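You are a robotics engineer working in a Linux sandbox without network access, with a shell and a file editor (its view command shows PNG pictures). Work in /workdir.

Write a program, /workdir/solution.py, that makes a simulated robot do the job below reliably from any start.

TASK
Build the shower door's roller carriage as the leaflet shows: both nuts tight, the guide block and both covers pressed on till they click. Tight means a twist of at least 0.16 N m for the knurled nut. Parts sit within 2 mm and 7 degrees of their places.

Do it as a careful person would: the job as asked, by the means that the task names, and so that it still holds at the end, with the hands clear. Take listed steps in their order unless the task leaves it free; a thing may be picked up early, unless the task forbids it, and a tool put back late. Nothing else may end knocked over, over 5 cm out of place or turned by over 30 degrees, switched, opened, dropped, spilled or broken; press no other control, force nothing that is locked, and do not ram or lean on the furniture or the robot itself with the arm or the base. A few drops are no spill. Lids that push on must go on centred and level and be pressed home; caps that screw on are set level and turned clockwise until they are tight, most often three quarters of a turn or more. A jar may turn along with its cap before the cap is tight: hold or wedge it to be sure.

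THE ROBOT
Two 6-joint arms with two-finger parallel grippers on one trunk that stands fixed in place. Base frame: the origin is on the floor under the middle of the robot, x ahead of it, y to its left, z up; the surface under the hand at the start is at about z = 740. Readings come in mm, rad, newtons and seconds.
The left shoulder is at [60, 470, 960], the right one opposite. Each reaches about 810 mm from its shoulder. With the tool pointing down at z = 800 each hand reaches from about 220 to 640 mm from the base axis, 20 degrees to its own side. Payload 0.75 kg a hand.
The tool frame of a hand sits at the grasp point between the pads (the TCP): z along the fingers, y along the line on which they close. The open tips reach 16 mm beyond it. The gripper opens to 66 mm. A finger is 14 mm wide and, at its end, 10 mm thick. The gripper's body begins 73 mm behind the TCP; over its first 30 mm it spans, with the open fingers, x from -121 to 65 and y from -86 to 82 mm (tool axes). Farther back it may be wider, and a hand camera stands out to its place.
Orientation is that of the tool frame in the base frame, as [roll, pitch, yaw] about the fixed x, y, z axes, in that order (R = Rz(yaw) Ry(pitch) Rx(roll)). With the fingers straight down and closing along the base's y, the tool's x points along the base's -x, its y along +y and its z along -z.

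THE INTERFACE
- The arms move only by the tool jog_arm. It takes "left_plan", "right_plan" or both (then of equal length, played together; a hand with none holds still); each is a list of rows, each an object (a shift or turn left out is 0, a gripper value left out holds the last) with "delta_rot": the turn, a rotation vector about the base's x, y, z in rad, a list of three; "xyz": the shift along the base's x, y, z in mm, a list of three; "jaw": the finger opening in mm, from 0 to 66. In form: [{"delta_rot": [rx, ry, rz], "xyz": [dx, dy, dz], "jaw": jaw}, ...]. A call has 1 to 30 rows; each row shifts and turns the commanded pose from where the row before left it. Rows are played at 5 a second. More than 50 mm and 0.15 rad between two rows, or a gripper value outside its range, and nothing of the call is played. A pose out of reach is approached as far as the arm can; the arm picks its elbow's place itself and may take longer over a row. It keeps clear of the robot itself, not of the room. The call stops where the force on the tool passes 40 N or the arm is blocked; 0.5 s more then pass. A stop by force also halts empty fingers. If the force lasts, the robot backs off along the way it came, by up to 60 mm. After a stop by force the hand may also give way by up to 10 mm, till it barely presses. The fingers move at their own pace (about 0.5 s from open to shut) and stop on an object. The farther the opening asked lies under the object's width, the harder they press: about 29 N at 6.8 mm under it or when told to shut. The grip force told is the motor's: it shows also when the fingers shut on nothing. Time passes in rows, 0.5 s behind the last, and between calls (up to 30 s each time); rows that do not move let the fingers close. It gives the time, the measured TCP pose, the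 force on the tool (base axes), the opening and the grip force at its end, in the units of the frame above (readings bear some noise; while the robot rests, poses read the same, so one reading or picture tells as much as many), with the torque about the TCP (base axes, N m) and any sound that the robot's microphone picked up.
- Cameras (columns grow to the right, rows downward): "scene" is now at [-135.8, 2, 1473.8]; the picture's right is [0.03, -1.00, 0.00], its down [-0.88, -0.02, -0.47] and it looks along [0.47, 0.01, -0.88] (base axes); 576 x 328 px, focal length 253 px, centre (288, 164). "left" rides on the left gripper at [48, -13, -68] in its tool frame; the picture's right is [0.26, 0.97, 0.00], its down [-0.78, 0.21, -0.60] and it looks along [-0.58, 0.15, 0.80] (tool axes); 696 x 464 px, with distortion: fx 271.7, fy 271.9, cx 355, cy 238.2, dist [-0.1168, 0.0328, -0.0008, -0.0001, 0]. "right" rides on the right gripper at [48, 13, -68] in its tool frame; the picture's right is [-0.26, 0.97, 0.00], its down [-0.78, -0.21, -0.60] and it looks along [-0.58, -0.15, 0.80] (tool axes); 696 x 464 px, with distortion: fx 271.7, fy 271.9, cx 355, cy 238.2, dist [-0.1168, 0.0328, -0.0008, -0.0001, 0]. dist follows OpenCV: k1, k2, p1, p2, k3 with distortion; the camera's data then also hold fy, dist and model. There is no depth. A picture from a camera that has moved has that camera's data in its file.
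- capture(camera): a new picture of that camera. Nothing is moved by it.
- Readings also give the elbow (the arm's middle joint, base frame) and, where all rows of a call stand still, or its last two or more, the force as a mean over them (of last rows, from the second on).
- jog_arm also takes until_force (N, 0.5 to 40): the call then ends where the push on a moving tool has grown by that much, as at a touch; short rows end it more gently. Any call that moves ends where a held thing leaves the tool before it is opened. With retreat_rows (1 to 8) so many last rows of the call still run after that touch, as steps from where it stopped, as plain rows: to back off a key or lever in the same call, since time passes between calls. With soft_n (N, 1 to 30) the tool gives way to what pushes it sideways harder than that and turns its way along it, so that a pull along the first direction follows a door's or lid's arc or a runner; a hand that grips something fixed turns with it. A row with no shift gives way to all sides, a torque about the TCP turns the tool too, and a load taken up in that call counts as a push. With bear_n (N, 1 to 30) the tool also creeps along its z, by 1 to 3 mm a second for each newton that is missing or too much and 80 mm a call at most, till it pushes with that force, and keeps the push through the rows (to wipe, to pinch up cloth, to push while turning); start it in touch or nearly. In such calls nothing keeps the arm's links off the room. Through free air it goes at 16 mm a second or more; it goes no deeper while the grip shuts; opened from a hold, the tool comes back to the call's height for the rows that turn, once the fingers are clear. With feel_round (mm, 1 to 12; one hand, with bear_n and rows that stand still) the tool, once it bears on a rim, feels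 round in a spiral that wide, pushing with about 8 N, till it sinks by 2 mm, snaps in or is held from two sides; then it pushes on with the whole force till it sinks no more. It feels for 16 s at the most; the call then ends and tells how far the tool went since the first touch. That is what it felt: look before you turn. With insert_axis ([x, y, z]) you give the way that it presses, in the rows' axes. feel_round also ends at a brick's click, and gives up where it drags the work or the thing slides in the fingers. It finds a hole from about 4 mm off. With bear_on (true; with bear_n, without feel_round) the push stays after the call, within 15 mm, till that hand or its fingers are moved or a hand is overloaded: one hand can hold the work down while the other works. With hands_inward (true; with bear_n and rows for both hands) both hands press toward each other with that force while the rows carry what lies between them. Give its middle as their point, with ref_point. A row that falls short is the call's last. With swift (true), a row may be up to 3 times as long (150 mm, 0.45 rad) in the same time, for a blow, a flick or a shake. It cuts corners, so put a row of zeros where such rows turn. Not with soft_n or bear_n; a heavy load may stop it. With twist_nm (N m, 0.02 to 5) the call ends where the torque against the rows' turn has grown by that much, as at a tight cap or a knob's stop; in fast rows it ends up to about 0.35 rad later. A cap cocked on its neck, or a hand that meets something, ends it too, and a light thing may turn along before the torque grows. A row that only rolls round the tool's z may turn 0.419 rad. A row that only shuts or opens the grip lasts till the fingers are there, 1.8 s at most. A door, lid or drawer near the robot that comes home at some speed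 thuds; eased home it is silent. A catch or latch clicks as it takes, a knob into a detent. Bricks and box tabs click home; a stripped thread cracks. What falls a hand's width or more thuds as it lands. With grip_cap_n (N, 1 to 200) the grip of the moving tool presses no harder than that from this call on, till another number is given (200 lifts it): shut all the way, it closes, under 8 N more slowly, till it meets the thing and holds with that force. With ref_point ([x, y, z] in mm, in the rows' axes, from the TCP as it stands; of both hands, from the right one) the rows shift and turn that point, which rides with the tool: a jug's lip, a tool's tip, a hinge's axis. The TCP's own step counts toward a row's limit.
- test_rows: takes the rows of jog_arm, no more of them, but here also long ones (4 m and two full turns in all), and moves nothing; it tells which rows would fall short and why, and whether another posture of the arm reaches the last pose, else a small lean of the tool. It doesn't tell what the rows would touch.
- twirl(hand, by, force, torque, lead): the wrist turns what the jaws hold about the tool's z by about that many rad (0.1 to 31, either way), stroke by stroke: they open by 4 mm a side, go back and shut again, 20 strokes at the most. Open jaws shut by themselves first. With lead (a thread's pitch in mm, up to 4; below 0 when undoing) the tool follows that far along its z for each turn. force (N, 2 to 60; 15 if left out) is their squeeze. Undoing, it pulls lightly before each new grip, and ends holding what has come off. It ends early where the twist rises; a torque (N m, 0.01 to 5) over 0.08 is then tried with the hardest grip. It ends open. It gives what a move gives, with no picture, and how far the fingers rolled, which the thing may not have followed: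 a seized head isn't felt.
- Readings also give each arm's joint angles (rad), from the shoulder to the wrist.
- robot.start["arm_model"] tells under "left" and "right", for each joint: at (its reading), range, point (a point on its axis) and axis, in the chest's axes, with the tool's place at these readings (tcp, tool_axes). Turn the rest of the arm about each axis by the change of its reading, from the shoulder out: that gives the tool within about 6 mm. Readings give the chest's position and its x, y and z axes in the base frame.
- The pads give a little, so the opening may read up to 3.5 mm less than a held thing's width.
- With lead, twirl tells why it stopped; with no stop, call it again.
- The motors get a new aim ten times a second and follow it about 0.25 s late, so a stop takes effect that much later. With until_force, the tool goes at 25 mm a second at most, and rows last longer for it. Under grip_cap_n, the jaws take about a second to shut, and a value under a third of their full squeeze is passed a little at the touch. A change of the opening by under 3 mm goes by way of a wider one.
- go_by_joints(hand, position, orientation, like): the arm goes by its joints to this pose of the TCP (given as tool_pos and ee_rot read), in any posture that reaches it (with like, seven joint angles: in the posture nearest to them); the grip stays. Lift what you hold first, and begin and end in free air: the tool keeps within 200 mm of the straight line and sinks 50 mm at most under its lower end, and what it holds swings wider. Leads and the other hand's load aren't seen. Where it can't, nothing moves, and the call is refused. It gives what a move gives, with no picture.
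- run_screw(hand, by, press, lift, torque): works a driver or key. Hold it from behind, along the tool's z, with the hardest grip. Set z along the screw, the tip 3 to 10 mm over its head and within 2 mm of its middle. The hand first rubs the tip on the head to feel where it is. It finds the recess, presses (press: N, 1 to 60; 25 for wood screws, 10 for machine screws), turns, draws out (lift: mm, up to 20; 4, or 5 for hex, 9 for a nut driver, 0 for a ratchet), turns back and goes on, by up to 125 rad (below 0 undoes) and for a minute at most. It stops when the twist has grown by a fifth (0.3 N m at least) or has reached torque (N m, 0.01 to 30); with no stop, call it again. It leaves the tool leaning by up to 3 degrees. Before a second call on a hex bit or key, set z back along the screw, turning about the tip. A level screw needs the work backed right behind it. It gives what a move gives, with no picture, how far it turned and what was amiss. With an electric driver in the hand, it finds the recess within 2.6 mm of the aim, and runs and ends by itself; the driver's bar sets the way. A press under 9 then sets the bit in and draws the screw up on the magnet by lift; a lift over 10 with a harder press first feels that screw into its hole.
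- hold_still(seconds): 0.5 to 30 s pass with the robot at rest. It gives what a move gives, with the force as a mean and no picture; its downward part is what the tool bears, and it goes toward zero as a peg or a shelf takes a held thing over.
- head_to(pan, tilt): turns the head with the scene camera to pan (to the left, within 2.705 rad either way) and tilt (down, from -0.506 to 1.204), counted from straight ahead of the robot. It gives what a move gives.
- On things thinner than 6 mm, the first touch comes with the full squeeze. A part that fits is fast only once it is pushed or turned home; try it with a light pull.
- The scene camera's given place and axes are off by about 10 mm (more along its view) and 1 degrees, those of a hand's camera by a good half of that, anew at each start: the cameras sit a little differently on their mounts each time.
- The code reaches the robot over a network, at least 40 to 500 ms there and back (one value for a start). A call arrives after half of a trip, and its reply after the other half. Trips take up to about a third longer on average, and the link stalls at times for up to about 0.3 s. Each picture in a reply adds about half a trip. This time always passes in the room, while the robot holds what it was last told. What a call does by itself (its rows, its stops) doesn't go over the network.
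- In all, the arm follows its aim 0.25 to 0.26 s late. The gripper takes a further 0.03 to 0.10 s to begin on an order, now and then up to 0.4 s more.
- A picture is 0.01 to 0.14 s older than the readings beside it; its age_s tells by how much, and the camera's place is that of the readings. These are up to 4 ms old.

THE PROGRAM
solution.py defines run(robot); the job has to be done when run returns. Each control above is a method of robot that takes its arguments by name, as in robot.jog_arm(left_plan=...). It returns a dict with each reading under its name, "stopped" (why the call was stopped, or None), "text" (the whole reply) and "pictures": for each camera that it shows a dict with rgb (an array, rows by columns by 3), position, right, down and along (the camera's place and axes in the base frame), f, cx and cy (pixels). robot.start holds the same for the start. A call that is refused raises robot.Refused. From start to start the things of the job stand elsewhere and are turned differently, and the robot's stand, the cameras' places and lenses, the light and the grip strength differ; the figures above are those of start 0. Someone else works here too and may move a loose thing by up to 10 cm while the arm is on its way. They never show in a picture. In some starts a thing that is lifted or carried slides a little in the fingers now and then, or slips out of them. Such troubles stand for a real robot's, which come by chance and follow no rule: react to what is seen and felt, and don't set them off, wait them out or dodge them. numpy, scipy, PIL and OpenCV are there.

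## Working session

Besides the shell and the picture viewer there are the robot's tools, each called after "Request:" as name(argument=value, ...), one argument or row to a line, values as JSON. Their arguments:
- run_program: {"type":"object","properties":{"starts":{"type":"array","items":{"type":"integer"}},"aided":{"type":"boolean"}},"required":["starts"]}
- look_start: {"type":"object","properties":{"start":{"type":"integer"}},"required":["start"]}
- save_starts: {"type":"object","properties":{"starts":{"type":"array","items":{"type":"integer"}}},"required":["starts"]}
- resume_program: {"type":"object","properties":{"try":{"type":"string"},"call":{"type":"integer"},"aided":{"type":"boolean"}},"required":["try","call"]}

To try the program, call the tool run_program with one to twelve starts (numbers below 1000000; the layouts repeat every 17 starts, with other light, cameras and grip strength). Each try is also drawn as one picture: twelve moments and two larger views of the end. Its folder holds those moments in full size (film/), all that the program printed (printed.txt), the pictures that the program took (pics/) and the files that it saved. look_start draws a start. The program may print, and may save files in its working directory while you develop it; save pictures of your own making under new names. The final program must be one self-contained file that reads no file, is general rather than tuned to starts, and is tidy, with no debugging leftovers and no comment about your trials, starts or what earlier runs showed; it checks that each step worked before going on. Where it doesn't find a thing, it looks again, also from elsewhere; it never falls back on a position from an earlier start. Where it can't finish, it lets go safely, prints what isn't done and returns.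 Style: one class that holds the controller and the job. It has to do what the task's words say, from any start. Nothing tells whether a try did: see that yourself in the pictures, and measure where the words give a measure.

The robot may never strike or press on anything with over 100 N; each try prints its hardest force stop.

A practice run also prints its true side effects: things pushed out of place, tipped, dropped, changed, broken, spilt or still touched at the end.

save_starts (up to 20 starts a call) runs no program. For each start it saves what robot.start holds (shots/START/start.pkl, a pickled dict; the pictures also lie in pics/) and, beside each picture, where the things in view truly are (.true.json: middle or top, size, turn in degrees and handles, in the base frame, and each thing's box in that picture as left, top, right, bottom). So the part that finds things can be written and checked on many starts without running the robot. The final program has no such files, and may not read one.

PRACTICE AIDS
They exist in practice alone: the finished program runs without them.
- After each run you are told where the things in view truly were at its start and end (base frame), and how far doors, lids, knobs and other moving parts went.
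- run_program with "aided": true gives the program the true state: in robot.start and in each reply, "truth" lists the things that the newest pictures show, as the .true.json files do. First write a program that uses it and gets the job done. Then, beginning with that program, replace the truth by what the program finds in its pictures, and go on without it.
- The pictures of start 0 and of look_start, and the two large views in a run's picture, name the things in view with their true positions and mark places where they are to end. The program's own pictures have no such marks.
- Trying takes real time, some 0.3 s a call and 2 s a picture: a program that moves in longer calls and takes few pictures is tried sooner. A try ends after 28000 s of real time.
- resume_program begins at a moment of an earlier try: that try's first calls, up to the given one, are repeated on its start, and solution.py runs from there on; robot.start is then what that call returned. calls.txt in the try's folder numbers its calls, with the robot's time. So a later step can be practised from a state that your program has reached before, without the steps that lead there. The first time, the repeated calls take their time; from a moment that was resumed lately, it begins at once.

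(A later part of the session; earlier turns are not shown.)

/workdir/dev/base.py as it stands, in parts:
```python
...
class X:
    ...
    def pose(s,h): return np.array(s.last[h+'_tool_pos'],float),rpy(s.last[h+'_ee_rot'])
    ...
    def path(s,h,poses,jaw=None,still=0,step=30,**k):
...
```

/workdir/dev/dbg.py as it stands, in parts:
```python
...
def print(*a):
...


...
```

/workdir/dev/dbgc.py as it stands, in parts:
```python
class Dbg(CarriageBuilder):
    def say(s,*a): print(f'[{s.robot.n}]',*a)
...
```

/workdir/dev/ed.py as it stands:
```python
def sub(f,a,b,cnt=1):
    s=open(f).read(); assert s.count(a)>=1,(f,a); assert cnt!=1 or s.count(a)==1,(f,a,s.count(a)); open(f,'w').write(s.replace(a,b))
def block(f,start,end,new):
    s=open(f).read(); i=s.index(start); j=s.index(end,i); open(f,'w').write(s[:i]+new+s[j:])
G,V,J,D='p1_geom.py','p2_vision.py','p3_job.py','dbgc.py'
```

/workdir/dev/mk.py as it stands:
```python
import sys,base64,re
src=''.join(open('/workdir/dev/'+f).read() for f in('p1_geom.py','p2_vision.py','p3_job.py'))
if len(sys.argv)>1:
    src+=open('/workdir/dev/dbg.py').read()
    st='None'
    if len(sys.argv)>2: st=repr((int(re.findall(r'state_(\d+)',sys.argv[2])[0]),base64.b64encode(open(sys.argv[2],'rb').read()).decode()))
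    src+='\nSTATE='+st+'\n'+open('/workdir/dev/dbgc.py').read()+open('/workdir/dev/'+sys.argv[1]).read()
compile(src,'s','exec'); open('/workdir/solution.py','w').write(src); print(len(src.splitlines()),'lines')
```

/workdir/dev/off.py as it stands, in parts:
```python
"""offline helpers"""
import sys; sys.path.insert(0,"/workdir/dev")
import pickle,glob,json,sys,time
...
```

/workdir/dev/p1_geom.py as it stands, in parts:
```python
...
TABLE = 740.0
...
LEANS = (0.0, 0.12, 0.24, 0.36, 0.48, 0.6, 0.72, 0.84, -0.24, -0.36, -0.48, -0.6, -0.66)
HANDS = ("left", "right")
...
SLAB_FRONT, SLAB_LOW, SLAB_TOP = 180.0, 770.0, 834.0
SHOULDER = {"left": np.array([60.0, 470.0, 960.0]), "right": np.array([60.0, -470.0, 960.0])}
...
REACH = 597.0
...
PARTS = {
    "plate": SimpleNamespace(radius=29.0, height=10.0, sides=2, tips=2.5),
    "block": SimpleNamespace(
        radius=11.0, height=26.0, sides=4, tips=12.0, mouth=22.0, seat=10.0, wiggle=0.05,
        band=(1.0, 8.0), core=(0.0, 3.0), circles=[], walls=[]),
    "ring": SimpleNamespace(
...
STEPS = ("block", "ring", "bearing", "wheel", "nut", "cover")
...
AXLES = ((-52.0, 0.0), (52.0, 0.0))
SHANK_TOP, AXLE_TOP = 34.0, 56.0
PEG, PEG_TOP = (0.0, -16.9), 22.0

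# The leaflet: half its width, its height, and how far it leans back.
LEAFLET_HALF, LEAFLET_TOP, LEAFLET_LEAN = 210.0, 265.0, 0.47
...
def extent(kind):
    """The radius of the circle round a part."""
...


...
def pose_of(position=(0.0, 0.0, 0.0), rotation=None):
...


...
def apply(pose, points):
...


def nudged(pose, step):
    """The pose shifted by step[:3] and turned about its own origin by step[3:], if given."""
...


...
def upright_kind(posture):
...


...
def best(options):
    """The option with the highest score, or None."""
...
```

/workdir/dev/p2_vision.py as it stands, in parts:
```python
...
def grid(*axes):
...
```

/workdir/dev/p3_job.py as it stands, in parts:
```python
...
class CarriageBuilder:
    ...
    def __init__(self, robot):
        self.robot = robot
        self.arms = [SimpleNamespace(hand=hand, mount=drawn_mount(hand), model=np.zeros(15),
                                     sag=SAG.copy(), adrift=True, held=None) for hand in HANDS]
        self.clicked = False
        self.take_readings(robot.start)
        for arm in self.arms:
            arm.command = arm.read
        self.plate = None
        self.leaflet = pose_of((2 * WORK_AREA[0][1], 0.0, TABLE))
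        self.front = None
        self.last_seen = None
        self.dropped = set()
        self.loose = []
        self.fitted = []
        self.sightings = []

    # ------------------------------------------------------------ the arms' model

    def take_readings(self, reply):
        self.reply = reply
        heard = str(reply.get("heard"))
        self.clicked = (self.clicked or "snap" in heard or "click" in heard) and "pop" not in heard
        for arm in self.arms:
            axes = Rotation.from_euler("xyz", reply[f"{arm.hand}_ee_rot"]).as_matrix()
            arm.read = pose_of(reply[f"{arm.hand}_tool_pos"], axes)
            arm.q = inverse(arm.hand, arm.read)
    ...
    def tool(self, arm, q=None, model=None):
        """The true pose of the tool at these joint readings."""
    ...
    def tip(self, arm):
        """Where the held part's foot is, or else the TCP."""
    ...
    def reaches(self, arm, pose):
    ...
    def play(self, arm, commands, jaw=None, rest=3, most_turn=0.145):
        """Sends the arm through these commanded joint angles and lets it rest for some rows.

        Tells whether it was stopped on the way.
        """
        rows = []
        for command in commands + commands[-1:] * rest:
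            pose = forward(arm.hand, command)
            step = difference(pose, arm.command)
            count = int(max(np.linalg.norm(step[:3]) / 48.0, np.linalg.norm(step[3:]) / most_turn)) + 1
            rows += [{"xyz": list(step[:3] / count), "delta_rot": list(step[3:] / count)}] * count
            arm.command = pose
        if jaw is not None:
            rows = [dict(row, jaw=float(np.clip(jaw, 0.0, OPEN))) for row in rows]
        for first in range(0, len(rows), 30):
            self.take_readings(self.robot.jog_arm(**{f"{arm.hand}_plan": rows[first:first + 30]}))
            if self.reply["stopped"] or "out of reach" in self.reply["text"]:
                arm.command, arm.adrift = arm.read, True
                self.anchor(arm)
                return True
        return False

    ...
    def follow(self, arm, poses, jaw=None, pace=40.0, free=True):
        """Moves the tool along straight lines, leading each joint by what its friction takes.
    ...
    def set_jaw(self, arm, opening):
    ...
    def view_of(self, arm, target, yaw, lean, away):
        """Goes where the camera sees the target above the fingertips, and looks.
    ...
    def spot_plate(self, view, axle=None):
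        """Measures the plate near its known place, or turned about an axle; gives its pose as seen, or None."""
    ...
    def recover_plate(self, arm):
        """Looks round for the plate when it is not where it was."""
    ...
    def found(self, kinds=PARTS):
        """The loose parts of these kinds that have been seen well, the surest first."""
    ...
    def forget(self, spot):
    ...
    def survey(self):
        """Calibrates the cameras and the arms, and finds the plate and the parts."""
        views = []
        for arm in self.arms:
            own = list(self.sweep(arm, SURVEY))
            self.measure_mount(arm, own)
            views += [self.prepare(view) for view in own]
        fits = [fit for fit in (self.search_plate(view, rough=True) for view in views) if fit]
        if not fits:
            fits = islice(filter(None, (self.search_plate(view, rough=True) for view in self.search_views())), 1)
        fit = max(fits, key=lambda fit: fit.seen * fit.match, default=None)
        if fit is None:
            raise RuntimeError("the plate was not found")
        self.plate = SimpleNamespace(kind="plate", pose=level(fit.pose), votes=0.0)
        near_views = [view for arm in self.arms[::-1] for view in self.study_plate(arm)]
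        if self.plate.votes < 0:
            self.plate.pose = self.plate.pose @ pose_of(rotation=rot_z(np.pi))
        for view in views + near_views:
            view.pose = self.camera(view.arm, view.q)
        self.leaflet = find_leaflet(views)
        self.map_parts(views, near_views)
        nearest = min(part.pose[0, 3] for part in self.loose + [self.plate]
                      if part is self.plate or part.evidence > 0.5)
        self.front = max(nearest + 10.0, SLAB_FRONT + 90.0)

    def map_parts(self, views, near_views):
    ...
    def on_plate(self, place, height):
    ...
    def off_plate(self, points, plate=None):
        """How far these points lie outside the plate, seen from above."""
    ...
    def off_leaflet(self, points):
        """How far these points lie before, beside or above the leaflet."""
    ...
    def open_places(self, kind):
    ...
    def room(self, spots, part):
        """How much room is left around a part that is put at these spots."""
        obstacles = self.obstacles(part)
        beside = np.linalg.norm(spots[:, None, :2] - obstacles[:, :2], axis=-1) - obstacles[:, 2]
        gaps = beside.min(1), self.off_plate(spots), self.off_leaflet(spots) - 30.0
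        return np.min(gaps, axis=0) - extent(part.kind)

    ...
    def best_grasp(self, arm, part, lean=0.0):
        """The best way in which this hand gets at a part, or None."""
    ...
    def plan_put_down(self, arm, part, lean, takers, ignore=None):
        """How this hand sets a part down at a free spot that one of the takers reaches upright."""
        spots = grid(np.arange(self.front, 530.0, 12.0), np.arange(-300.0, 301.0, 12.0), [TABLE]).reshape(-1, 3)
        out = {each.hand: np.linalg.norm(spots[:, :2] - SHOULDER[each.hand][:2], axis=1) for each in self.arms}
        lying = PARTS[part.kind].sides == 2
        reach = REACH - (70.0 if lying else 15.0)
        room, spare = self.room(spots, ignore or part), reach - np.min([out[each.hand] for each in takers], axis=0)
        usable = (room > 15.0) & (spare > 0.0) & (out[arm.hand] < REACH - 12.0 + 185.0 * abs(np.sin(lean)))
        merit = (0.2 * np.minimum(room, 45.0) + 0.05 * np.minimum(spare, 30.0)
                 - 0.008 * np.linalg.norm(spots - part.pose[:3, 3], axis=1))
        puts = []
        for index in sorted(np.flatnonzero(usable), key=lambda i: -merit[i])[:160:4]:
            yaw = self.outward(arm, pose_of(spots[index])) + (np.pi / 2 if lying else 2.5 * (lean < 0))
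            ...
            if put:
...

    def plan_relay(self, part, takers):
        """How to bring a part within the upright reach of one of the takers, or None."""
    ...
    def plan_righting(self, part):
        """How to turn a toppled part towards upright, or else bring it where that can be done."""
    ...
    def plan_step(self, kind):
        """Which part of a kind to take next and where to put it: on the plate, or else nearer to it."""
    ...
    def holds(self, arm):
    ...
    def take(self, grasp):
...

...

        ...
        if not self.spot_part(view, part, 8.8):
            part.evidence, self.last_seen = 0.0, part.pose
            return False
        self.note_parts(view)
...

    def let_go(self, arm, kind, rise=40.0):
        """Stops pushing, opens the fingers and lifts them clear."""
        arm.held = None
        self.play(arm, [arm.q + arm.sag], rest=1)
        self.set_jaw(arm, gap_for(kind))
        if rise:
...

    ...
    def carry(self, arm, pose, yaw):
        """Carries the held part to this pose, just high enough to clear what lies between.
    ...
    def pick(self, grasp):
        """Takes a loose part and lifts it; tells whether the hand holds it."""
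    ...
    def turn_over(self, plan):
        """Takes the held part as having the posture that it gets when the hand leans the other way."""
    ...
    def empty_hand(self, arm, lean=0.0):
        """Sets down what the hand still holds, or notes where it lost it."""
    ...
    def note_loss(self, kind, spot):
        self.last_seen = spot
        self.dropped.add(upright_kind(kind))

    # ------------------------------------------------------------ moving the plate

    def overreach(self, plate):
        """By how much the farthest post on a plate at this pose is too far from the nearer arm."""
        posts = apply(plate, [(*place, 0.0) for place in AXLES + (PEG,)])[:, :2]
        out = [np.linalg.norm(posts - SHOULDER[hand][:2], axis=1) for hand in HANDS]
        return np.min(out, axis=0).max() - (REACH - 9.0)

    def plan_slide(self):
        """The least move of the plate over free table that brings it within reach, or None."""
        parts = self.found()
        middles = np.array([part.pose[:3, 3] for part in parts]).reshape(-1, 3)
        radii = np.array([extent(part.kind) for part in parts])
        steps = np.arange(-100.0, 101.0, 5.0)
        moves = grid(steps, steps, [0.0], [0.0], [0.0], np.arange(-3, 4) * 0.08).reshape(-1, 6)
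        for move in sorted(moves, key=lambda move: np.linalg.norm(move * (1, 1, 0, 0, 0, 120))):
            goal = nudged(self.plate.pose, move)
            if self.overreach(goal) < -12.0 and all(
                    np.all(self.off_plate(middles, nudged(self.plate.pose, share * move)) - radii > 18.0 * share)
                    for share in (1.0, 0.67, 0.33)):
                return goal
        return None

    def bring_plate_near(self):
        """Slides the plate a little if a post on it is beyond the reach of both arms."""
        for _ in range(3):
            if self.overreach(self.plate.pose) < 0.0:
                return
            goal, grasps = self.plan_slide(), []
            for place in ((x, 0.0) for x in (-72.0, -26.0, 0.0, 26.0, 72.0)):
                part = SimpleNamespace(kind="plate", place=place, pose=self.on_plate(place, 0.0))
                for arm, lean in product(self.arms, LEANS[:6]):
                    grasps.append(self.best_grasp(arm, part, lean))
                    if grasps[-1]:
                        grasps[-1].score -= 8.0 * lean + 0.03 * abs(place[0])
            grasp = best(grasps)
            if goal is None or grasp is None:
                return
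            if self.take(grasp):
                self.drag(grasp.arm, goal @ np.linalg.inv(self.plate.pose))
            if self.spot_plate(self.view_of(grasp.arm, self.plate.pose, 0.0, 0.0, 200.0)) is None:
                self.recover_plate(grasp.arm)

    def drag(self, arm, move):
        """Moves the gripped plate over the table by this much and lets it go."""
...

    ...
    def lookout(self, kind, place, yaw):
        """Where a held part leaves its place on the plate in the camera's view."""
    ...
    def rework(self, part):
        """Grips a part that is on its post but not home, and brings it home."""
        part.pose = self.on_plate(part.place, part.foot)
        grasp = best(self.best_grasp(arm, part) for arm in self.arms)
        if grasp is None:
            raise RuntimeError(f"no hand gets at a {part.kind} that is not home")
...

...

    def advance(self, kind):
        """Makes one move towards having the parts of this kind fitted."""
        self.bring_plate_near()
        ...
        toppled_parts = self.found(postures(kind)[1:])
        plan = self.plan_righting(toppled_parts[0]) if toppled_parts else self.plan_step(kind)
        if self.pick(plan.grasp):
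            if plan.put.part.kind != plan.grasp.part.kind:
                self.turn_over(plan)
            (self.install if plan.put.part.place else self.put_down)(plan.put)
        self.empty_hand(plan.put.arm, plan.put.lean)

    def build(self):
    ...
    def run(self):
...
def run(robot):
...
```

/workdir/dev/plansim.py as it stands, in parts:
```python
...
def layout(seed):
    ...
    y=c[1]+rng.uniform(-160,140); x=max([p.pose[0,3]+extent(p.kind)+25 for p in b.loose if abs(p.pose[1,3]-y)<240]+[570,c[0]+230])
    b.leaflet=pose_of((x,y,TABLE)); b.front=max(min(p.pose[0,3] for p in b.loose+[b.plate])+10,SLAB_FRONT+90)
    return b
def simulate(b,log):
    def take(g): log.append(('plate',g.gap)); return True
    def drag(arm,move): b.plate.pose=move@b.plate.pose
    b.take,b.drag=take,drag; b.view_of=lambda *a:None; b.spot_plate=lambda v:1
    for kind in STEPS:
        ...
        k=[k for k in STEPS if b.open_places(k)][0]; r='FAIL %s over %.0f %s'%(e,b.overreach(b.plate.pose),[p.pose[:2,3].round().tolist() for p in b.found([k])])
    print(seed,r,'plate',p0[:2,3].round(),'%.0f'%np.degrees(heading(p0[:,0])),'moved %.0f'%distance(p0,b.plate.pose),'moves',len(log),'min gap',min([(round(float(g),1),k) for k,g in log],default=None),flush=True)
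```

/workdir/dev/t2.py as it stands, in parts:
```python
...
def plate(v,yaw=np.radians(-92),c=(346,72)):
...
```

```bash
cd /workdir/dev; mkdir -p bak3; cp p1_geom.py p2_vision.py p3_job.py dbgc.py bak3/; cat > /tmp/e.py <<'E'
import sys; sys.path.insert(0,'/workdir/dev')
from ed import *
# notices
sub(J,'''    # ------------------------------------------------------------ the arms' model
''','''    def notify(self, event):
        print(f"At {self.reply['clock']:.0f} s: {event}.")

    # ------------------------------------------------------------ the arms' model
''')
sub(J,'''            if self.reply["stopped"] or "out of reach" in self.reply["text"]:
''','''            if self.reply["stopped"] or "out of reach" in self.reply["text"]:
                self.notify(self.reply["stopped"] or f"the {arm.hand} arm fell short")
''')
sub(J,'''        """Stops pushing, opens the fingers and lifts them clear."""
''','''        """Stops pushing, opens the fingers and lifts them clear."""
        if arm.held and not self.holds(arm):
            self.notify(f"the {kind} is not in the {arm.hand} hand")
''')
sub(J,'''        part.pose = self.on_plate(part.place, part.foot)
        grasp = best(self.best_grasp(arm, part) for arm in self.arms)
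''','''        self.notify(f"a {part.kind} is not home yet")
        part.pose = self.on_plate(part.place, part.foot)
        grasp = best(self.best_grasp(arm, part) for arm in self.arms)
''')
sub(J,'''        self.last_seen = spot
        self.dropped.add(upright_kind(kind))
''','''        self.notify(f"a {kind} is lost")
        self.last_seen = spot
        self.dropped.add(upright_kind(kind))
''')
sub(J,'''            part.evidence, self.last_seen = 0.0, part.pose
''','''            self.notify(f"a {part.kind} is not where it was")
            part.evidence, self.last_seen = 0.0, part.pose
''')
# the table's front
sub(J,'''        nearest = min(part.pose[0, 3] for part in self.loose + [self.plate]
                      if part is self.plate or part.evidence > 0.5)
        self.front = max(nearest + 10.0, SLAB_FRONT + 90.0)
''','''        nearest = min([*apply(self.plate.pose, POSTS)[:, 0]]
                      + [part.pose[0, 3] for part in self.loose if part.evidence > 0.5])
        self.front = max(nearest - 30.0, SLAB_FRONT + 60.0)
''')
sub(G,'''PEG, PEG_TOP = (0.0, -16.9), 22.0
''','''PEG, PEG_TOP = (0.0, -16.9), 22.0
POSTS = np.array([(*place, 0.0) for place in AXLES + (PEG,)])
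''')
sub(J,'''        spots = grid(np.arange(self.front, 530.0, 12.0), np.arange(-300.0, 301.0, 12.0), [TABLE]).reshape(-1, 3)
''','''        spots = grid(np.arange(self.front + 35.0, 530.0, 12.0), np.arange(-300.0, 301.0, 12.0), [TABLE]).reshape(-1, 3)
''')
sub(J,'''        gaps = beside.min(1), self.off_plate(spots), self.off_leaflet(spots) - 30.0
''','''        gaps = [beside.min(1), self.off_plate(spots), self.off_leaflet(spots) - 30.0]
        gaps += [self.off_plate(spots, plate) - 10.0 for plate in self.plate_way]
''')
sub(J,'''        self.plate = None
''','''        self.plate = None
        self.plate_way = []
''')
block(J,'''    def overreach(self, plate):''','''    def drag(self, arm, move):''','''    def overreach(self, plate):
        """By how much the worst post on a plate at this pose is too far from both arms, or too near the robot."""
        posts = apply(plate, POSTS)[:, :2]
        out = [np.linalg.norm(posts - SHOULDER[hand][:2], axis=1) for hand in HANDS]
        return max(np.min(out, axis=0).max() - (REACH - 9.0), self.front - posts[:, 0].min())

    def plan_slide(self):
        """The easiest move of the plate that brings it within reach, with the parts in its way; or None."""
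        parts, slides = self.found(), []
        middles = np.array([part.pose[:3, 3] for part in parts]).reshape(-1, 3)
        radii = np.array([extent(part.kind) for part in parts])
        steps, shares = np.arange(-100.0, 101.0, 5.0), (0.33, 0.67, 1.0)
        for move in grid(steps, steps, [0.0], [0.0], [0.0], np.arange(-3, 4) * 0.08).reshape(-1, 6):
            if self.overreach(nudged(self.plate.pose, move)) < -12.0:
                way = [nudged(self.plate.pose, share * move) for share in shares]
                room = np.min([self.off_plate(middles, pose) - 18.0 * share for pose, share in zip(way, shares)], 0)
                blocking = [part for part, tight in zip(parts, room < radii) if tight]
                effort = np.linalg.norm(move * (1, 1, 0, 0, 0, 120)) + 100.0 * len(blocking)
                slides.append(SimpleNamespace(way=way, blocking=blocking, score=-effort))
        return best(slides)

    def plate_grasp(self):
        """The best way in which a hand gets at the plate, or None."""
        grasps = []
        for x, arm, lean in product((-72.0, -26.0, 0.0, 26.0, 72.0), self.arms, LEANS[:6]):
            part = SimpleNamespace(kind="plate", place=(x, 0.0), pose=self.on_plate((x, 0.0), 0.0))
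            grasps.append(self.best_grasp(arm, part, lean))
            if grasps[-1]:
                grasps[-1].score -= 8.0 * lean + 0.03 * abs(x)
        return best(grasps)

    def bring_plate_near(self):
        """Slides the plate a little if the arms cannot work at one of its posts; clears its way first."""
        for _ in range(6):
            slide = self.overreach(self.plate.pose) > 0.0 and self.plan_slide()
            grasp = slide and self.plate_grasp()
            if not grasp:
                break
            self.plate_way = slide.way
            if slide.blocking:
                plan = best(self.plan_relay(part, self.arms) for part in slide.blocking)
                if plan:
                    self.carry_out(plan)
                continue
            move = slide.way[-1] @ np.linalg.inv(self.plate.pose)
            if self.take(grasp):
                self.drag(grasp.arm, move)
            if self.spot_plate(self.view_of(grasp.arm, self.plate.pose, 0.0, 0.0, 200.0)) is None:
                self.recover_plate(grasp.arm)
        self.plate_way = []

''')
sub(J,'''        plan = self.plan_righting(toppled_parts[0]) if toppled_parts else self.plan_step(kind)
        if self.pick(plan.grasp):
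            if plan.put.part.kind != plan.grasp.part.kind:
                self.turn_over(plan)
            (self.install if plan.put.part.place else self.put_down)(plan.put)
        self.empty_hand(plan.put.arm, plan.put.lean)
''','''        self.carry_out(self.plan_righting(toppled_parts[0]) if toppled_parts else self.plan_step(kind))
''')
sub(J,'''    def advance(self, kind):
''','''    def carry_out(self, plan):
        """Picks a part and brings it to its place on the plate or to a spot on the table."""
        if self.pick(plan.grasp):
            if plan.put.part.kind != plan.grasp.part.kind:
                self.turn_over(plan)
            (self.install if plan.put.part.place else self.put_down)(plan.put)
        self.empty_hand(plan.put.arm, plan.put.lean)

    def advance(self, kind):
''')
sub('plansim.py',"b.front=max(min(p.pose[0,3] for p in b.loose+[b.plate])+10,SLAB_FRONT+90)","b.front=max(min([p.pose[0,3] for p in b.loose]+[*apply(b.plate.pose,POSTS)[:,0]])-30,SLAB_FRONT+60); b.plate_way=[]")
sub('plansim.py',"    b.take,b.drag=take,drag;","""    def carry_out(plan):
        log.append(('clear',min(plan.grasp.gap,plan.put.gap))); b.forget(plan.grasp.part.pose); plan.put.part.evidence=1.; b.loose.append(plan.put.part)
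    b.carry_out=carry_out; b.take,b.drag=take,drag;""")
sub('plansim.py',"'moves',len(log),","'moves',len(log),'cleared',sum(k=='clear' for k,g in log),")
E
python3 /tmp/e.py; export OMP_NUM_THREADS=1; time python3 plansim.py - 4 201 236 29 34 85 150 164 230 239
```

```text
4 ok plate [476.   4.] -81 moved 43 moves 19 cleared 1 min gap (3.0, 'plate')
201 FAIL no hand can bring a cover to its place over -12 [[632.0, 27.0]] plate [488.  12.] -101 moved 90 moves 16 cleared 1 min gap (3.0, 'plate')
236 FAIL no hand can bring a ring to its place over -12 [[647.0, -14.0]] plate [449. -59.] -149 moved 39 moves 5 cleared 1 min gap (3.0, 'plate')
29 ok plate [262.   2.] -2 moved 45 moves 16 cleared 0 min gap (3.0, 'plate')
34 ok plate [251. 119.] 7 moved 55 moves 17 cleared 0 min gap (3.0, 'plate')
85 ok plate [261.  -9.] 167 moved 40 moves 13 cleared 0 min gap (3.0, 'plate')
150 ok plate [251. 138.] 23 moved 45 moves 16 cleared 0 min gap (3.0, 'plate')
164 ok plate [268. -46.] 12 moved 35 moves 14 cleared 0 min gap (3.0, 'plate')
230 ok plate [252.   5.] 17 moved 50 moves 15 cleared 0 min gap (3.0, 'plate')
239 ok plate [254. -82.] 4 moved 50 moves 14 cleared 0 min gap (3.0, 'plate')
real	0m55.915s
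user	0m55.410s
sys	0m0.108s
```

```bash
cd /workdir/dev; cat > e13.py <<'E'
def main(b):
    b.survey()
    rng=np.random.default_rng(int(b.plate.pose[0,3]*1000))
    todo={k:1 for k in STEPS}
    orig=Dbg.find_place
    def find_place(s,arm,place,yaw):
        kind=arm.held.kind
        if todo[kind] and rng.random()<(1 if kind=='block' or len(s.open_places(kind))==1 else .5):
            todo[kind]=0
            end=s.lookout(kind,place,yaw); way=np.linspace(s.tip(arm),end[:3,3],200)
            way=way[s.off_plate(way)<20.] if (s.off_plate(way)<20.).any() else way[-1:]
            p=way[rng.integers(len(way))]; p[2]=TABLE+AXLE_TOP+rng.uniform(16,24)
            s.carry(arm,pose_of(p,end[:3,:3]),yaw)
            a=rng.uniform(0,6.3); t=nudged(s.tool(arm),np.r_[0,0,3,rng.uniform(0,.2)*np.array([np.cos(a),np.sin(a),0])])
            if s.reaches(arm,t): s.follow(arm,[t])
            s.say('DROP',kind,'on plate at',apply(np.linalg.inv(s.plate.pose),s.tip(arm)))
            s.set_jaw(arm,2*PARTS[kind].radius+4); s.set_jaw(arm,2*PARTS[kind].radius-10.)
            s.robot.capture(camera=arm.hand)
            T=sorted([t for t in s.robot.truth or [] if kind in t['name'].split()],key=lambda t:np.linalg.norm(np.array(t['centre'][:2])-p[:2]))
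            s.say('DROP lands',[(apply(np.linalg.inv(s.plate.pose),t['centre']).round().tolist(),t['tilt']) for t in T])
            return None
        return orig(s,arm,place,yaw)
    Dbg.find_place=find_place
    survey=Dbg.survey
    b.run()
E
python3 mk.py e13.py
```

```text
2103 lines
```

Request:
run_program(
  starts=[1001,1002,1003,1004,1005,1006,1007,1008],
  aided=true,
)

```text
start 1001: the program ran to its end; ended at 1895 s after 856 calls; force stops 0; side effects: none; picture: runs/029_start1001/film.png
truly, at the start (base frame, mm): carriage plate middle [402.0, 48.0, 768.0], turned -97.0 degrees; ball bearing middle [382.0, 415.0, 747.0], turned -167.0 degrees; grooved wheel middle [496.0, -49.0, 749.0], turned -10.0 degrees; spacer ring middle [347.0, -120.0, 745.0], turned 60.0 degrees; ball bearing middle [289.0, 88.0, 747.0], turned 35.0 degrees; grooved wheel middle [482.0, -152.0, 749.0], turned -165.0 degrees; knurled nut middle [446.0, -279.0, 747.0], turned 85.0 degrees; axle cover middle [505.0, 54.0, 750.0], turned -33.0 degrees; knurled nut middle [534.0, 123.0, 747.0], turned 14.0 degrees; axle cover middle [567.0, 32.0, 750.0], turned 166.0 degrees; guide block middle [277.0, -57.0, 753.0], turned 114.0 degrees
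truly, at the end (base frame, mm): carriage plate middle [395.0, 48.0, 768.0], turned -96.0 degrees; grooved wheel middle [390.0, -4.0, 768.0], turned 110.0 degrees; grooved wheel middle [401.0, 99.0, 768.0], turned -66.0 degrees; axle cover middle [402.0, 99.0, 789.0], turned 134.0 degrees; axle cover middle [391.0, -4.0, 789.0], turned 48.0 degrees; guide block middle [379.0, 49.0, 763.0], turned 175.0 degrees
[53] survey t 95.0 plate [407.61  41.42] -97.6 votes 9.38 leaflet [676. -20.] 7 [('ring', 465, 336, 0.9), ('bearing', 294, 82, 1.2), ('bearing', 392, 
[62] DROP block on plate at [ 22.07 -19.85  83.2 ]
[65] DROP lands [([16.0, -26.0, 23.0], 0)]
[65] LOST block at [384.66  21.65 823.21] w 12.4
[143] DROP ring on plate at [64.89 16.42 75.55]
[146] DROP lands [([58.0, 12.0, 15.0], 0), ([-58.0, -6.0, 15.0], 0)]
[146] LOST ring at [415.36 -24.57 815.05] w 9.5
[207] DROP bearing on plate at [-59.67  -2.9   77.14]
[210] DROP lands [([-59.0, -6.0, 27.0], 0), ([-148.0, -47.0, 7.0], 0)]
[210] LOST bearing at [413.2  101.93 817.92] w 18.6
[250] DROP wheel on plate at [42.67 -9.6  75.48]
[253] DROP lands [([19.0, -63.0, 28.0], 90), ([79.0, 100.0, 9.0], 0)]
[253] LOST wheel at [392.46   2.28 817.4 ] w 45.2
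[552] DROP nut on plate at [-57.85  24.26  76.26]
[555] DROP lands [([-70.0, 84.0, 7.0], 180), ([46.0, -5.0, 41.0], 0)]
[555] LOST nut at [438.03  91.33 816.74] w 17.2
[743] DROP cover on plate at [-59.91  44.72  78.36]
[746] DROP lands [([-141.0, -26.0, 10.0], 180), ([-12.0, 166.0, 10.0], 0)]
[746] LOST cover at [452.85  93.99 818.85] w 24.9
The carriage is built. The block and covers clicked; the nuts took 0.37 and 0.42 N m.
calls 856 cpu 313

start 1002: the program ran to its end; ended at 2047 s after 845 calls; force stops 0; side effects: dc cover0 on the floor; picture: runs/029_start1002/film.png
truly, at the start (base frame, mm): carriage plate middle [343.0, 42.0, 768.0], turned 100.0 degrees; spacer ring middle [238.0, 181.0, 745.0], turned -12.0 degrees; ball bearing middle [441.0, 204.0, 747.0], turned -10.0 degrees; grooved wheel middle [491.0, 36.0, 749.0], turned 171.0 degrees; spacer ring middle [341.0, -225.0, 745.0], turned 56.0 degrees; ball bearing middle [398.0, -189.0, 747.0], turned -164.0 degrees; grooved wheel middle [357.0, -107.0, 749.0], turned -69.0 degrees; knurled nut middle [285.0, -179.0, 747.0], turned 146.0 degrees; axle cover middle [245.0, 77.0, 750.0], turned 40.0 degrees; knurled nut middle [556.0, 232.0, 747.0], turned 168.0 degrees; axle cover middle [464.0, -44.0, 750.0], turned 94.0 degrees; guide block middle [510.0, -100.0, 753.0], turned -161.0 degrees; leaflet middle [707.0, -61.0, 873.0], turned -76.0 degrees
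truly, at the end (base frame, mm): carriage plate middle [343.0, 40.0, 768.0], turned 99.0 degrees; grooved wheel middle [333.0, 92.0, 768.0], turned -15.0 degrees; grooved wheel middle [351.0, -11.0, 768.0], turned -38.0 degrees; knurled nut middle [351.0, -11.0, 781.0], turned 120.0 degrees; knurled nut middle [334.0, 91.0, 781.0], turned 51.0 degrees; axle cover middle [464.0, -44.0, 750.0], turned 94.0 degrees; guide block middle [359.0, 43.0, 763.0], turned -171.0 degrees
[53] survey t 101.7 plate [348.94  38.03] 99.5 votes 10.27 leaflet [616. -88.] 14 [('nut', 564, 226, 1.7), ('bearing', 448, 199, 1.1), ('ring', 245, 1
[64] DROP block on plate at [-54.82 -46.52  79.53]
[67] DROP lands [([-38.0, -50.0, 13.0], 0)]
[67] LOST block at [404.16  -8.03 820.05] w 12.5
[133] DROP ring on plate at [-87.18  -8.91  78.7 ]
[136] DROP lands [([-105.0, -13.0, 5.0], 0), ([57.0, 6.0, 15.0], 0)]
[136] LOST ring at [370.67 -46.46 818.6 ] w 9.7
[202] DROP bearing on plate at [-88.11 -18.93  79.64]
[205] DROP lands [([-226.0, -33.0, 7.0], 180), ([57.0, 7.0, 27.0], 0)]
[205] LOST bearing at [383.11 -44.96 819.84] w 19.6
[284] DROP wheel on plate at [ 20.57 -46.74  85.62]
[287] DROP lands [([73.0, -108.0, 9.0], 180), ([-47.0, 6.0, 28.0], 0)]
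[287] LOST wheel at [391.22  66.89 826.12] w 45.0
[365] DROP nut on plate at [ 51.52 -43.34  75.82]
[368] DROP lands [([56.0, -45.0, 14.0], 90), ([-204.0, 97.0, 7.0], 0)]
[368] LOST nut at [382.94  95.22 816.45] w 17.4
[658] DROP cover on plate at [49.36 34.   71.42]
[661] DROP lands [([-98.0, -102.0, 10.0], 0), ([390.0, 332.0, -730.0], 180)]
[661] LOST cover at [307.24  80.41 811.68] w 24.7
Stopped: a cover was not found. Not fitted: 2 x cover.
calls 845 cpu 406

start 1003: the program ran to its end; ended at 1591 s after 685 calls; force stops 0; side effects: none; picture: runs/029_start1003/film.png
truly, at the start (base frame, mm): carriage plate middle [364.0, -115.0, 768.0], turned 159.0 degrees; spacer ring middle [535.0, -78.0, 745.0], turned 0.0 degrees; ball bearing middle [339.0, 60.0, 747.0], turned 34.0 degrees; grooved wheel middle [456.0, 8.0, 749.0], turned 159.0 degrees; spacer ring middle [489.0, -223.0, 745.0], turned 118.0 degrees; ball bearing middle [504.0, -126.0, 747.0], turned -66.0 degrees; grooved wheel middle [379.0, -244.0, 749.0], turned 125.0 degrees; knurled nut middle [473.0, 81.0, 747.0], turned -146.0 degrees; axle cover middle [463.0, 230.0, 750.0], turned -49.0 degrees; knurled nut middle [449.0, -333.0, 747.0], turned -120.0 degrees; axle cover middle [476.0, 139.0, 750.0], turned 166.0 degrees; guide block middle [359.0, -394.0, 753.0], turned -46.0 degrees; dial panel middle [403.0, 922.0, 761.0], turned -105.0 degrees; clockwork motor middle [330.0, 1005.0, 762.0], turned -75.0 degrees; wind-up key middle [432.0, 1013.0, 747.0], turned -160.0 degrees
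truly, at the end (base frame, mm): carriage plate middle [361.0, -119.0, 768.0], turned 159.0 degrees; grooved wheel middle [409.0, -139.0, 768.0], turned -160.0 degrees; ball bearing middle [409.0, -138.0, 767.0], turned 144.0 degrees; grooved wheel middle [311.0, -101.0, 768.0], turned 29.0 degrees; knurled nut middle [424.0, -102.0, 752.0], turned -47.0 degrees; axle cover middle [463.0, 230.0, 750.0], turned -49.0 degrees; knurled nut middle [312.0, -101.0, 781.0], turned -113.0 degrees; axle cover middle [476.0, 139.0, 750.0], turned 166.0 degrees; guide block middle [366.0, -104.0, 763.0], turned -111.0 degrees
[53] survey t 92.6 plate [ 359.83 -117.37] 158.8 votes 9.08 leaflet [668.   4.] 10 [('cover', 474, 135, 1.9), ('nut', 470, 77, 1.1), ('cover', 461, 22
[63] DROP block on plate at [ -3.08 -28.95  76.13]
[66] DROP lands [([-46.0, -112.0, 13.0], 0)]
[66] LOST block at [372.72 -91.34 816.8 ] w 12.1
[143] DROP ring on plate at [-74.01 -17.14  78.89]
[146] DROP lands [([-79.0, -19.0, 15.0], 0), ([49.0, -2.0, 15.0], 0)]
[146] LOST ring at [ 433.26 -128.55  819.65] w 9.5
[203] DROP bearing on plate at [-16.53 -32.87  80.25]
[206] DROP lands [([-142.0, -124.0, 7.0], 0), ([84.0, -159.0, 7.0], 0)]
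[206] LOST bearing at [385.57 -94.37 821.22] w 18.9
[322] DROP wheel on plate at [15.57 -1.4  77.37]
[325] DROP lands [([-26.0, 95.0, 9.0], 180), ([-43.0, -159.0, 9.0], 0)]
[325] LOST wheel at [ 343.53 -112.23  817.36] w 44.9
[597] DROP nut on plate at [-43.38 -22.52  81.63]
[600] DROP lands [([-57.0, -43.0, 12.0], 45), ([48.0, -4.0, 41.0], 0)]
[600] LOST nut at [ 404.35 -115.63  821.6 ] w 16.6
Stopped: no hand gets at the lying nut. Not fitted: 1 x nut, 2 x cover.
calls 685 cpu 339

start 1004: the program ran to its end; ended at 869 s after 323 calls; force stops 0; side effects: none; picture: runs/029_start1004/film.png
truly, at the start (base frame, mm): carriage plate middle [346.0, 72.0, 768.0], turned -92.0 degrees; spacer ring middle [368.0, 197.0, 745.0], turned -56.0 degrees; ball bearing middle [330.0, 288.0, 747.0], turned -4.0 degrees; grooved wheel middle [423.0, 309.0, 749.0], turned 89.0 degrees; spacer ring middle [452.0, -120.0, 745.0], turned -106.0 degrees; ball bearing middle [279.0, -164.0, 747.0], turned -153.0 degrees; grooved wheel middle [449.0, -24.0, 749.0], turned 105.0 degrees; knurled nut middle [341.0, -85.0, 747.0], turned 151.0 degrees; axle cover middle [267.0, 123.0, 750.0], turned 144.0 degrees; knurled nut middle [424.0, 165.0, 747.0], turned -2.0 degrees; axle cover middle [484.0, 162.0, 750.0], turned 137.0 degrees; guide block middle [339.0, -249.0, 753.0], turned -110.0 degrees; leaflet middle [697.0, 54.0, 873.0], turned -96.0 degrees
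truly, at the end (base frame, mm): carriage plate middle [346.0, 72.0, 768.0], turned -92.0 degrees; spacer ring middle [371.0, 152.0, 755.0], turned -11.0 degrees; ball bearing middle [330.0, 288.0, 747.0], turned -4.0 degrees; grooved wheel middle [423.0, 309.0, 749.0], turned 89.0 degrees; spacer ring middle [452.0, -120.0, 745.0], turned -106.0 degrees; ball bearing middle [279.0, -164.0, 747.0], turned -153.0 degrees; grooved wheel middle [449.0, -24.0, 749.0], turned 105.0 degrees; knurled nut middle [341.0, -85.0, 747.0], turned 151.0 degrees; axle cover middle [267.0, 123.0, 750.0], turned 144.0 degrees; knurled nut middle [424.0, 165.0, 747.0], turned -2.0 degrees; axle cover middle [484.0, 162.0, 750.0], turned 137.0 degrees; guide block middle [330.0, 73.0, 763.0], turned -92.0 degrees
[53] survey t 99.9 plate [352.54  68.67] -91.7 votes 9.28 leaflet [612.  60.] -5 [('wheel', 429, 305, 1.4), ('bearing', 336, 285, 1.6), ('cover', 272,
[78] DROP block on plate at [ 46.57 -27.23  87.45]
[81] DROP lands [([137.0, -132.0, 11.0], 90)]
[81] LOST block at [324.15  22.81 827.54] w 12.2
[145] DROP ring on plate at [-74.45  21.73  81.63]
[148] DROP lands [([-83.0, 16.0, 15.0], 0), ([187.0, 105.0, 5.0], 0)]
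[148] LOST ring at [376.43 142.89 822.02] w 9.1
Stopped: a ring was not found. Not fitted: 2 x ring, 2 x bearing, 2 x wheel, 2 x nut, 2 x cover.
calls 323 cpu 203

start 1005: the program ran to its end; ended at 563 s after 238 calls; force stops 0; side effects: none; picture: runs/029_start1005/film.png
truly, at the start (base frame, mm): carriage plate middle [396.0, -48.0, 768.0], turned 8.0 degrees; spacer ring middle [237.0, 5.0, 745.0], turned -22.0 degrees; ball bearing middle [550.0, 113.0, 747.0], turned 35.0 degrees; grooved wheel middle [427.0, 218.0, 749.0], turned 180.0 degrees; spacer ring middle [398.0, -334.0, 745.0], turned 157.0 degrees; ball bearing middle [348.0, 30.0, 747.0], turned 104.0 degrees; grooved wheel middle [431.0, -204.0, 749.0], turned -96.0 degrees; knurled nut middle [547.0, -64.0, 747.0], turned -157.0 degrees; axle cover middle [452.0, -135.0, 750.0], turned -70.0 degrees; knurled nut middle [417.0, 109.0, 747.0], turned 65.0 degrees; axle cover middle [559.0, -215.0, 750.0], turned 79.0 degrees; guide block middle [245.0, -209.0, 753.0], turned 134.0 degrees
truly, at the end (base frame, mm): carriage plate middle [395.0, -50.0, 768.0], turned 9.0 degrees; spacer ring middle [344.0, -57.0, 755.0], turned -125.0 degrees; ball bearing middle [550.0, 113.0, 747.0], turned 35.0 degrees; grooved wheel middle [427.0, 218.0, 749.0], turned 180.0 degrees; spacer ring middle [446.0, -41.0, 755.0], turned -25.0 degrees; ball bearing middle [330.0, -37.0, 757.0], turned 176.0 degrees; grooved wheel middle [431.0, -204.0, 749.0], turned -96.0 degrees; knurled nut middle [547.0, -64.0, 747.0], turned -157.0 degrees; axle cover middle [457.0, -134.0, 750.0], turned -70.0 degrees; knurled nut middle [417.0, 109.0, 747.0], turned 65.0 degrees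; axle cover middle [559.0, -215.0, 750.0], turned 79.0 degrees; guide block middle [398.0, -66.0, 763.0], turned -172.0 degrees
[53] survey t 95.0 plate [402.88 -53.1 ] 7.7 votes 9.52 leaflet [636. -32.] 2 [('bearing', 356, 25, 1.1), ('wheel', 436, 212, 1.3), ('nut', 425, 103, 
[63] DROP block on plate at [-49.9  -38.84  72.42]
[66] DROP lands [([11.0, -71.0, 11.0], 90)]
[66] LOST block at [358.6  -98.44 813.4 ] w 12.0
[126] DROP ring on plate at [-36.44  -0.85  79.1 ]
[129] DROP lands [([-42.0, 5.0, 15.0], 0), ([-156.0, 79.0, 5.0], 0)]
[129] LOST ring at [366.65 -58.93 819.29] w 9.7
[205] DROP bearing on plate at [-62.18  23.28  84.68]
[208] DROP lands [([-69.0, 26.0, 17.0], 0), ([169.0, 147.0, 7.0], 0)]
[208] LOST bearing at [336.79 -38.8  824.68] w 18.8
Stopped: no hand gets at the lying bearing. Not fitted: 2 x bearing, 2 x wheel, 2 x nut, 2 x cover.
calls 238 cpu 110

start 1006: the program ran to its end; ended at 1504 s after 433 calls; force stops 0; side effects: none; picture: runs/029_start1006/film.png
truly, at the start (base frame, mm): carriage plate middle [289.0, 36.0, 768.0], turned 87.0 degrees; spacer ring middle [326.0, -105.0, 745.0], turned 110.0 degrees; ball bearing middle [398.0, 236.0, 747.0], turned -157.0 degrees; grooved wheel middle [486.0, 34.0, 749.0], turned -107.0 degrees; spacer ring middle [246.0, -219.0, 745.0], turned -92.0 degrees; ball bearing middle [504.0, -216.0, 747.0], turned -32.0 degrees; grooved wheel middle [480.0, -304.0, 749.0], turned 86.0 degrees; knurled nut middle [383.0, -99.0, 747.0], turned 11.0 degrees; axle cover middle [388.0, 162.0, 750.0], turned 167.0 degrees; knurled nut middle [341.0, 249.0, 747.0], turned -79.0 degrees; axle cover middle [400.0, -177.0, 750.0], turned -103.0 degrees; guide block middle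 [501.0, -65.0, 753.0], turned -43.0 degrees; leaflet middle [675.0, -136.0, 873.0], turned -95.0 degrees
truly, at the end (base frame, mm): carriage plate middle [289.0, 37.0, 768.0], turned 88.0 degrees; spacer ring middle [286.0, -15.0, 755.0], turned 77.0 degrees; ball bearing middle [290.0, 89.0, 767.0], turned -164.0 degrees; grooved wheel middle [486.0, 34.0, 749.0], turned -107.0 degrees; ball bearing middle [285.0, -15.0, 767.0], turned -101.0 degrees; grooved wheel middle [320.0, -24.0, 766.0], turned 93.0 degrees; knurled nut middle [383.0, -99.0, 747.0], turned 11.0 degrees; axle cover middle [388.0, 162.0, 750.0], turned 167.0 degrees; knurled nut middle [341.0, 249.0, 747.0], turned -79.0 degrees; axle cover middle [400.0, -177.0, 750.0], turned -103.0 degrees; guide block middle [305.0, 36.0, 763.0], turned 88.0 degrees
[53] survey t 127.0 plate [294.64  35.65] 87.4 votes 8.76 leaflet [ 584. -128.] -5 [('cover', 393, 161, 1.0), ('nut', 346, 248, 1.0), ('bearing', 403,
[84] DROP block on plate at [-3.86  4.73 79.65]
[87] DROP lands [([-3.0, 10.0, 23.0], 0)]
[87] LOST block at [289.96  32.53 820.71] w 12.3
[184] DROP ring on plate at [ 40.94 -20.52  82.09]
[187] DROP lands [([32.0, -57.0, 5.0], 180), ([-52.0, 5.0, 15.0], 0)]
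[187] LOST ring at [315.48  76.34 821.98] w 9.3
[256] DROP bearing on plate at [-60.25 -43.55  84.85]
[259] DROP lands [([-59.0, -64.0, 7.0], 0), ([53.0, 7.0, 27.0], 0)]
[259] LOST bearing at [334.36 -25.82 826.54] w 18.9
[303] DROP wheel on plate at [-56.46 -38.55  72.61]
[306] DROP lands [([-60.0, -29.0, 26.0], 44), ([7.0, -192.0, 9.0], 0)]
[306] LOST wheel at [329.65 -21.03 812.91] w 46.2
Stopped: a wheel was not found. Not fitted: 2 x wheel, 2 x nut, 2 x cover.
calls 433 cpu 498

start 1007: the program ran to its end; ended at 842 s after 347 calls; force stops 0; side effects: none; picture: runs/029_start1007/film.png
truly, at the start (base frame, mm): carriage plate middle [288.0, 65.0, 768.0], turned -87.0 degrees; spacer ring middle [478.0, 14.0, 745.0], turned -8.0 degrees; ball bearing middle [335.0, 254.0, 747.0], turned 145.0 degrees; grooved wheel middle [392.0, 36.0, 749.0], turned -62.0 degrees; spacer ring middle [430.0, -142.0, 745.0], turned 13.0 degrees; ball bearing middle [490.0, 114.0, 747.0], turned 92.0 degrees; grooved wheel middle [501.0, -112.0, 749.0], turned -5.0 degrees; axle cover middle [430.0, 137.0, 750.0], turned -78.0 degrees; knurled nut middle [298.0, 189.0, 747.0], turned 15.0 degrees; axle cover middle [274.0, -225.0, 750.0], turned 45.0 degrees; guide block middle [223.0, -50.0, 753.0], turned -103.0 degrees; leaflet middle [677.0, 14.0, 873.0], turned -92.0 degrees
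truly, at the end (base frame, mm): carriage plate middle [285.0, 60.0, 768.0], turned -87.0 degrees; spacer ring middle [283.0, 112.0, 755.0], turned -73.0 degrees; ball bearing middle [300.0, 164.0, 754.0], turned 128.0 degrees; grooved wheel middle [392.0, 36.0, 749.0], turned -62.0 degrees; ball bearing middle [283.0, 112.0, 767.0], turned 76.0 degrees; grooved wheel middle [501.0, -112.0, 749.0], turned -5.0 degrees; axle cover middle [430.0, 137.0, 750.0], turned -78.0 degrees; knurled nut middle [297.0, 190.0, 747.0], turned 14.0 degrees; axle cover middle [274.0, -225.0, 750.0], turned 45.0 degrees; guide block middle [269.0, 59.0, 763.0], turned -86.0 degrees
[53] survey t 105.7 plate [284.38  65.32] -87.6 votes 9.38 leaflet [584.  20.] -2 [('nut', 294, 189, 1.4), ('cover', 427, 137, 1.3), ('bearing', 332, 
[70] DROP block on plate at [ 80.16 -25.29  75.44]
[73] DROP lands [([211.0, -22.0, 11.0], 90)]
[73] LOST block at [261.41 -15.35 815.18] w 11.8
[240] DROP ring on plate at [-46.17  40.65  83.41]
[243] DROP lands [([-32.0, 45.0, 5.0], 180), ([53.0, 6.0, 15.0], 0)]
[243] LOST ring at [321.95 112.64 823.31] w 9.7
[305] DROP bearing on plate at [-98.86  42.9   70.24]
[308] DROP lands [([-102.0, 29.0, 14.0], 38), ([-52.0, 4.0, 27.0], 0)]
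[308] LOST bearing at [323.37 164.22 810.43] w 18.9
Stopped: no hand gets at the lying bearing. Not fitted: 1 x bearing, 2 x wheel, 2 x nut, 2 x cover.
calls 347 cpu 145

start 1008: the program ran to its end; ended at 290 s after 119 calls; force stops 0; side effects: none; picture: runs/029_start1008/film.png
truly, at the start (base frame, mm): carriage plate middle [462.0, 74.0, 768.0], turned -86.0 degrees; spacer ring middle [473.0, 356.0, 745.0], turned 9.0 degrees; ball bearing middle [365.0, 189.0, 747.0], turned 88.0 degrees; grooved wheel middle [601.0, 191.0, 749.0], turned -62.0 degrees; ball bearing middle [433.0, -74.0, 747.0], turned -105.0 degrees; grooved wheel middle [540.0, -207.0, 749.0], turned 93.0 degrees; knurled nut middle [502.0, -267.0, 747.0], turned -179.0 degrees; axle cover middle [429.0, 284.0, 750.0], turned -143.0 degrees; knurled nut middle [359.0, 128.0, 747.0], turned -149.0 degrees; axle cover middle [543.0, -59.0, 750.0], turned 2.0 degrees; guide block middle [638.0, -134.0, 753.0], turned -173.0 degrees
truly, at the end (base frame, mm): carriage plate middle [435.0, 95.0, 768.0], turned -87.0 degrees; spacer ring middle [473.0, 356.0, 745.0], turned 9.0 degrees; ball bearing middle [365.0, 189.0, 747.0], turned 88.0 degrees; grooved wheel middle [601.0, 191.0, 749.0], turned -62.0 degrees; ball bearing middle [433.0, -74.0, 747.0], turned -105.0 degrees; grooved wheel middle [540.0, -207.0, 749.0], turned 93.0 degrees; knurled nut middle [502.0, -267.0, 747.0], turned -179.0 degrees; axle cover middle [429.0, 284.0, 750.0], turned -143.0 degrees; knurled nut middle [359.0, 128.0, 747.0], turned -149.0 degrees; axle cover middle [543.0, -59.0, 750.0], turned 2.0 degrees; guide block middle [419.0, 57.0, 767.0], turned -98.0 degrees
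[53] survey t 105.8 plate [467.45  74.34] -86.4 votes 9.41 leaflet [704. -48.] 0 [('cover', 435, 284, 1.1), ('nut', 365, 128, 1.9), ('ring', 479, 355,
[102] DROP block on plate at [ 37.78 -25.98  82.24]
[105] DROP lands [([37.0, -24.0, 27.0], 47)]
[105] LOST block at [417.26  56.1  823.56] w 12.0
Stopped: no hand gets at the lying block. Not fitted: 1 x block, 2 x ring, 2 x bearing, 2 x wheel, 2 x nut, 2 x cover.
calls 119 cpu 68
```

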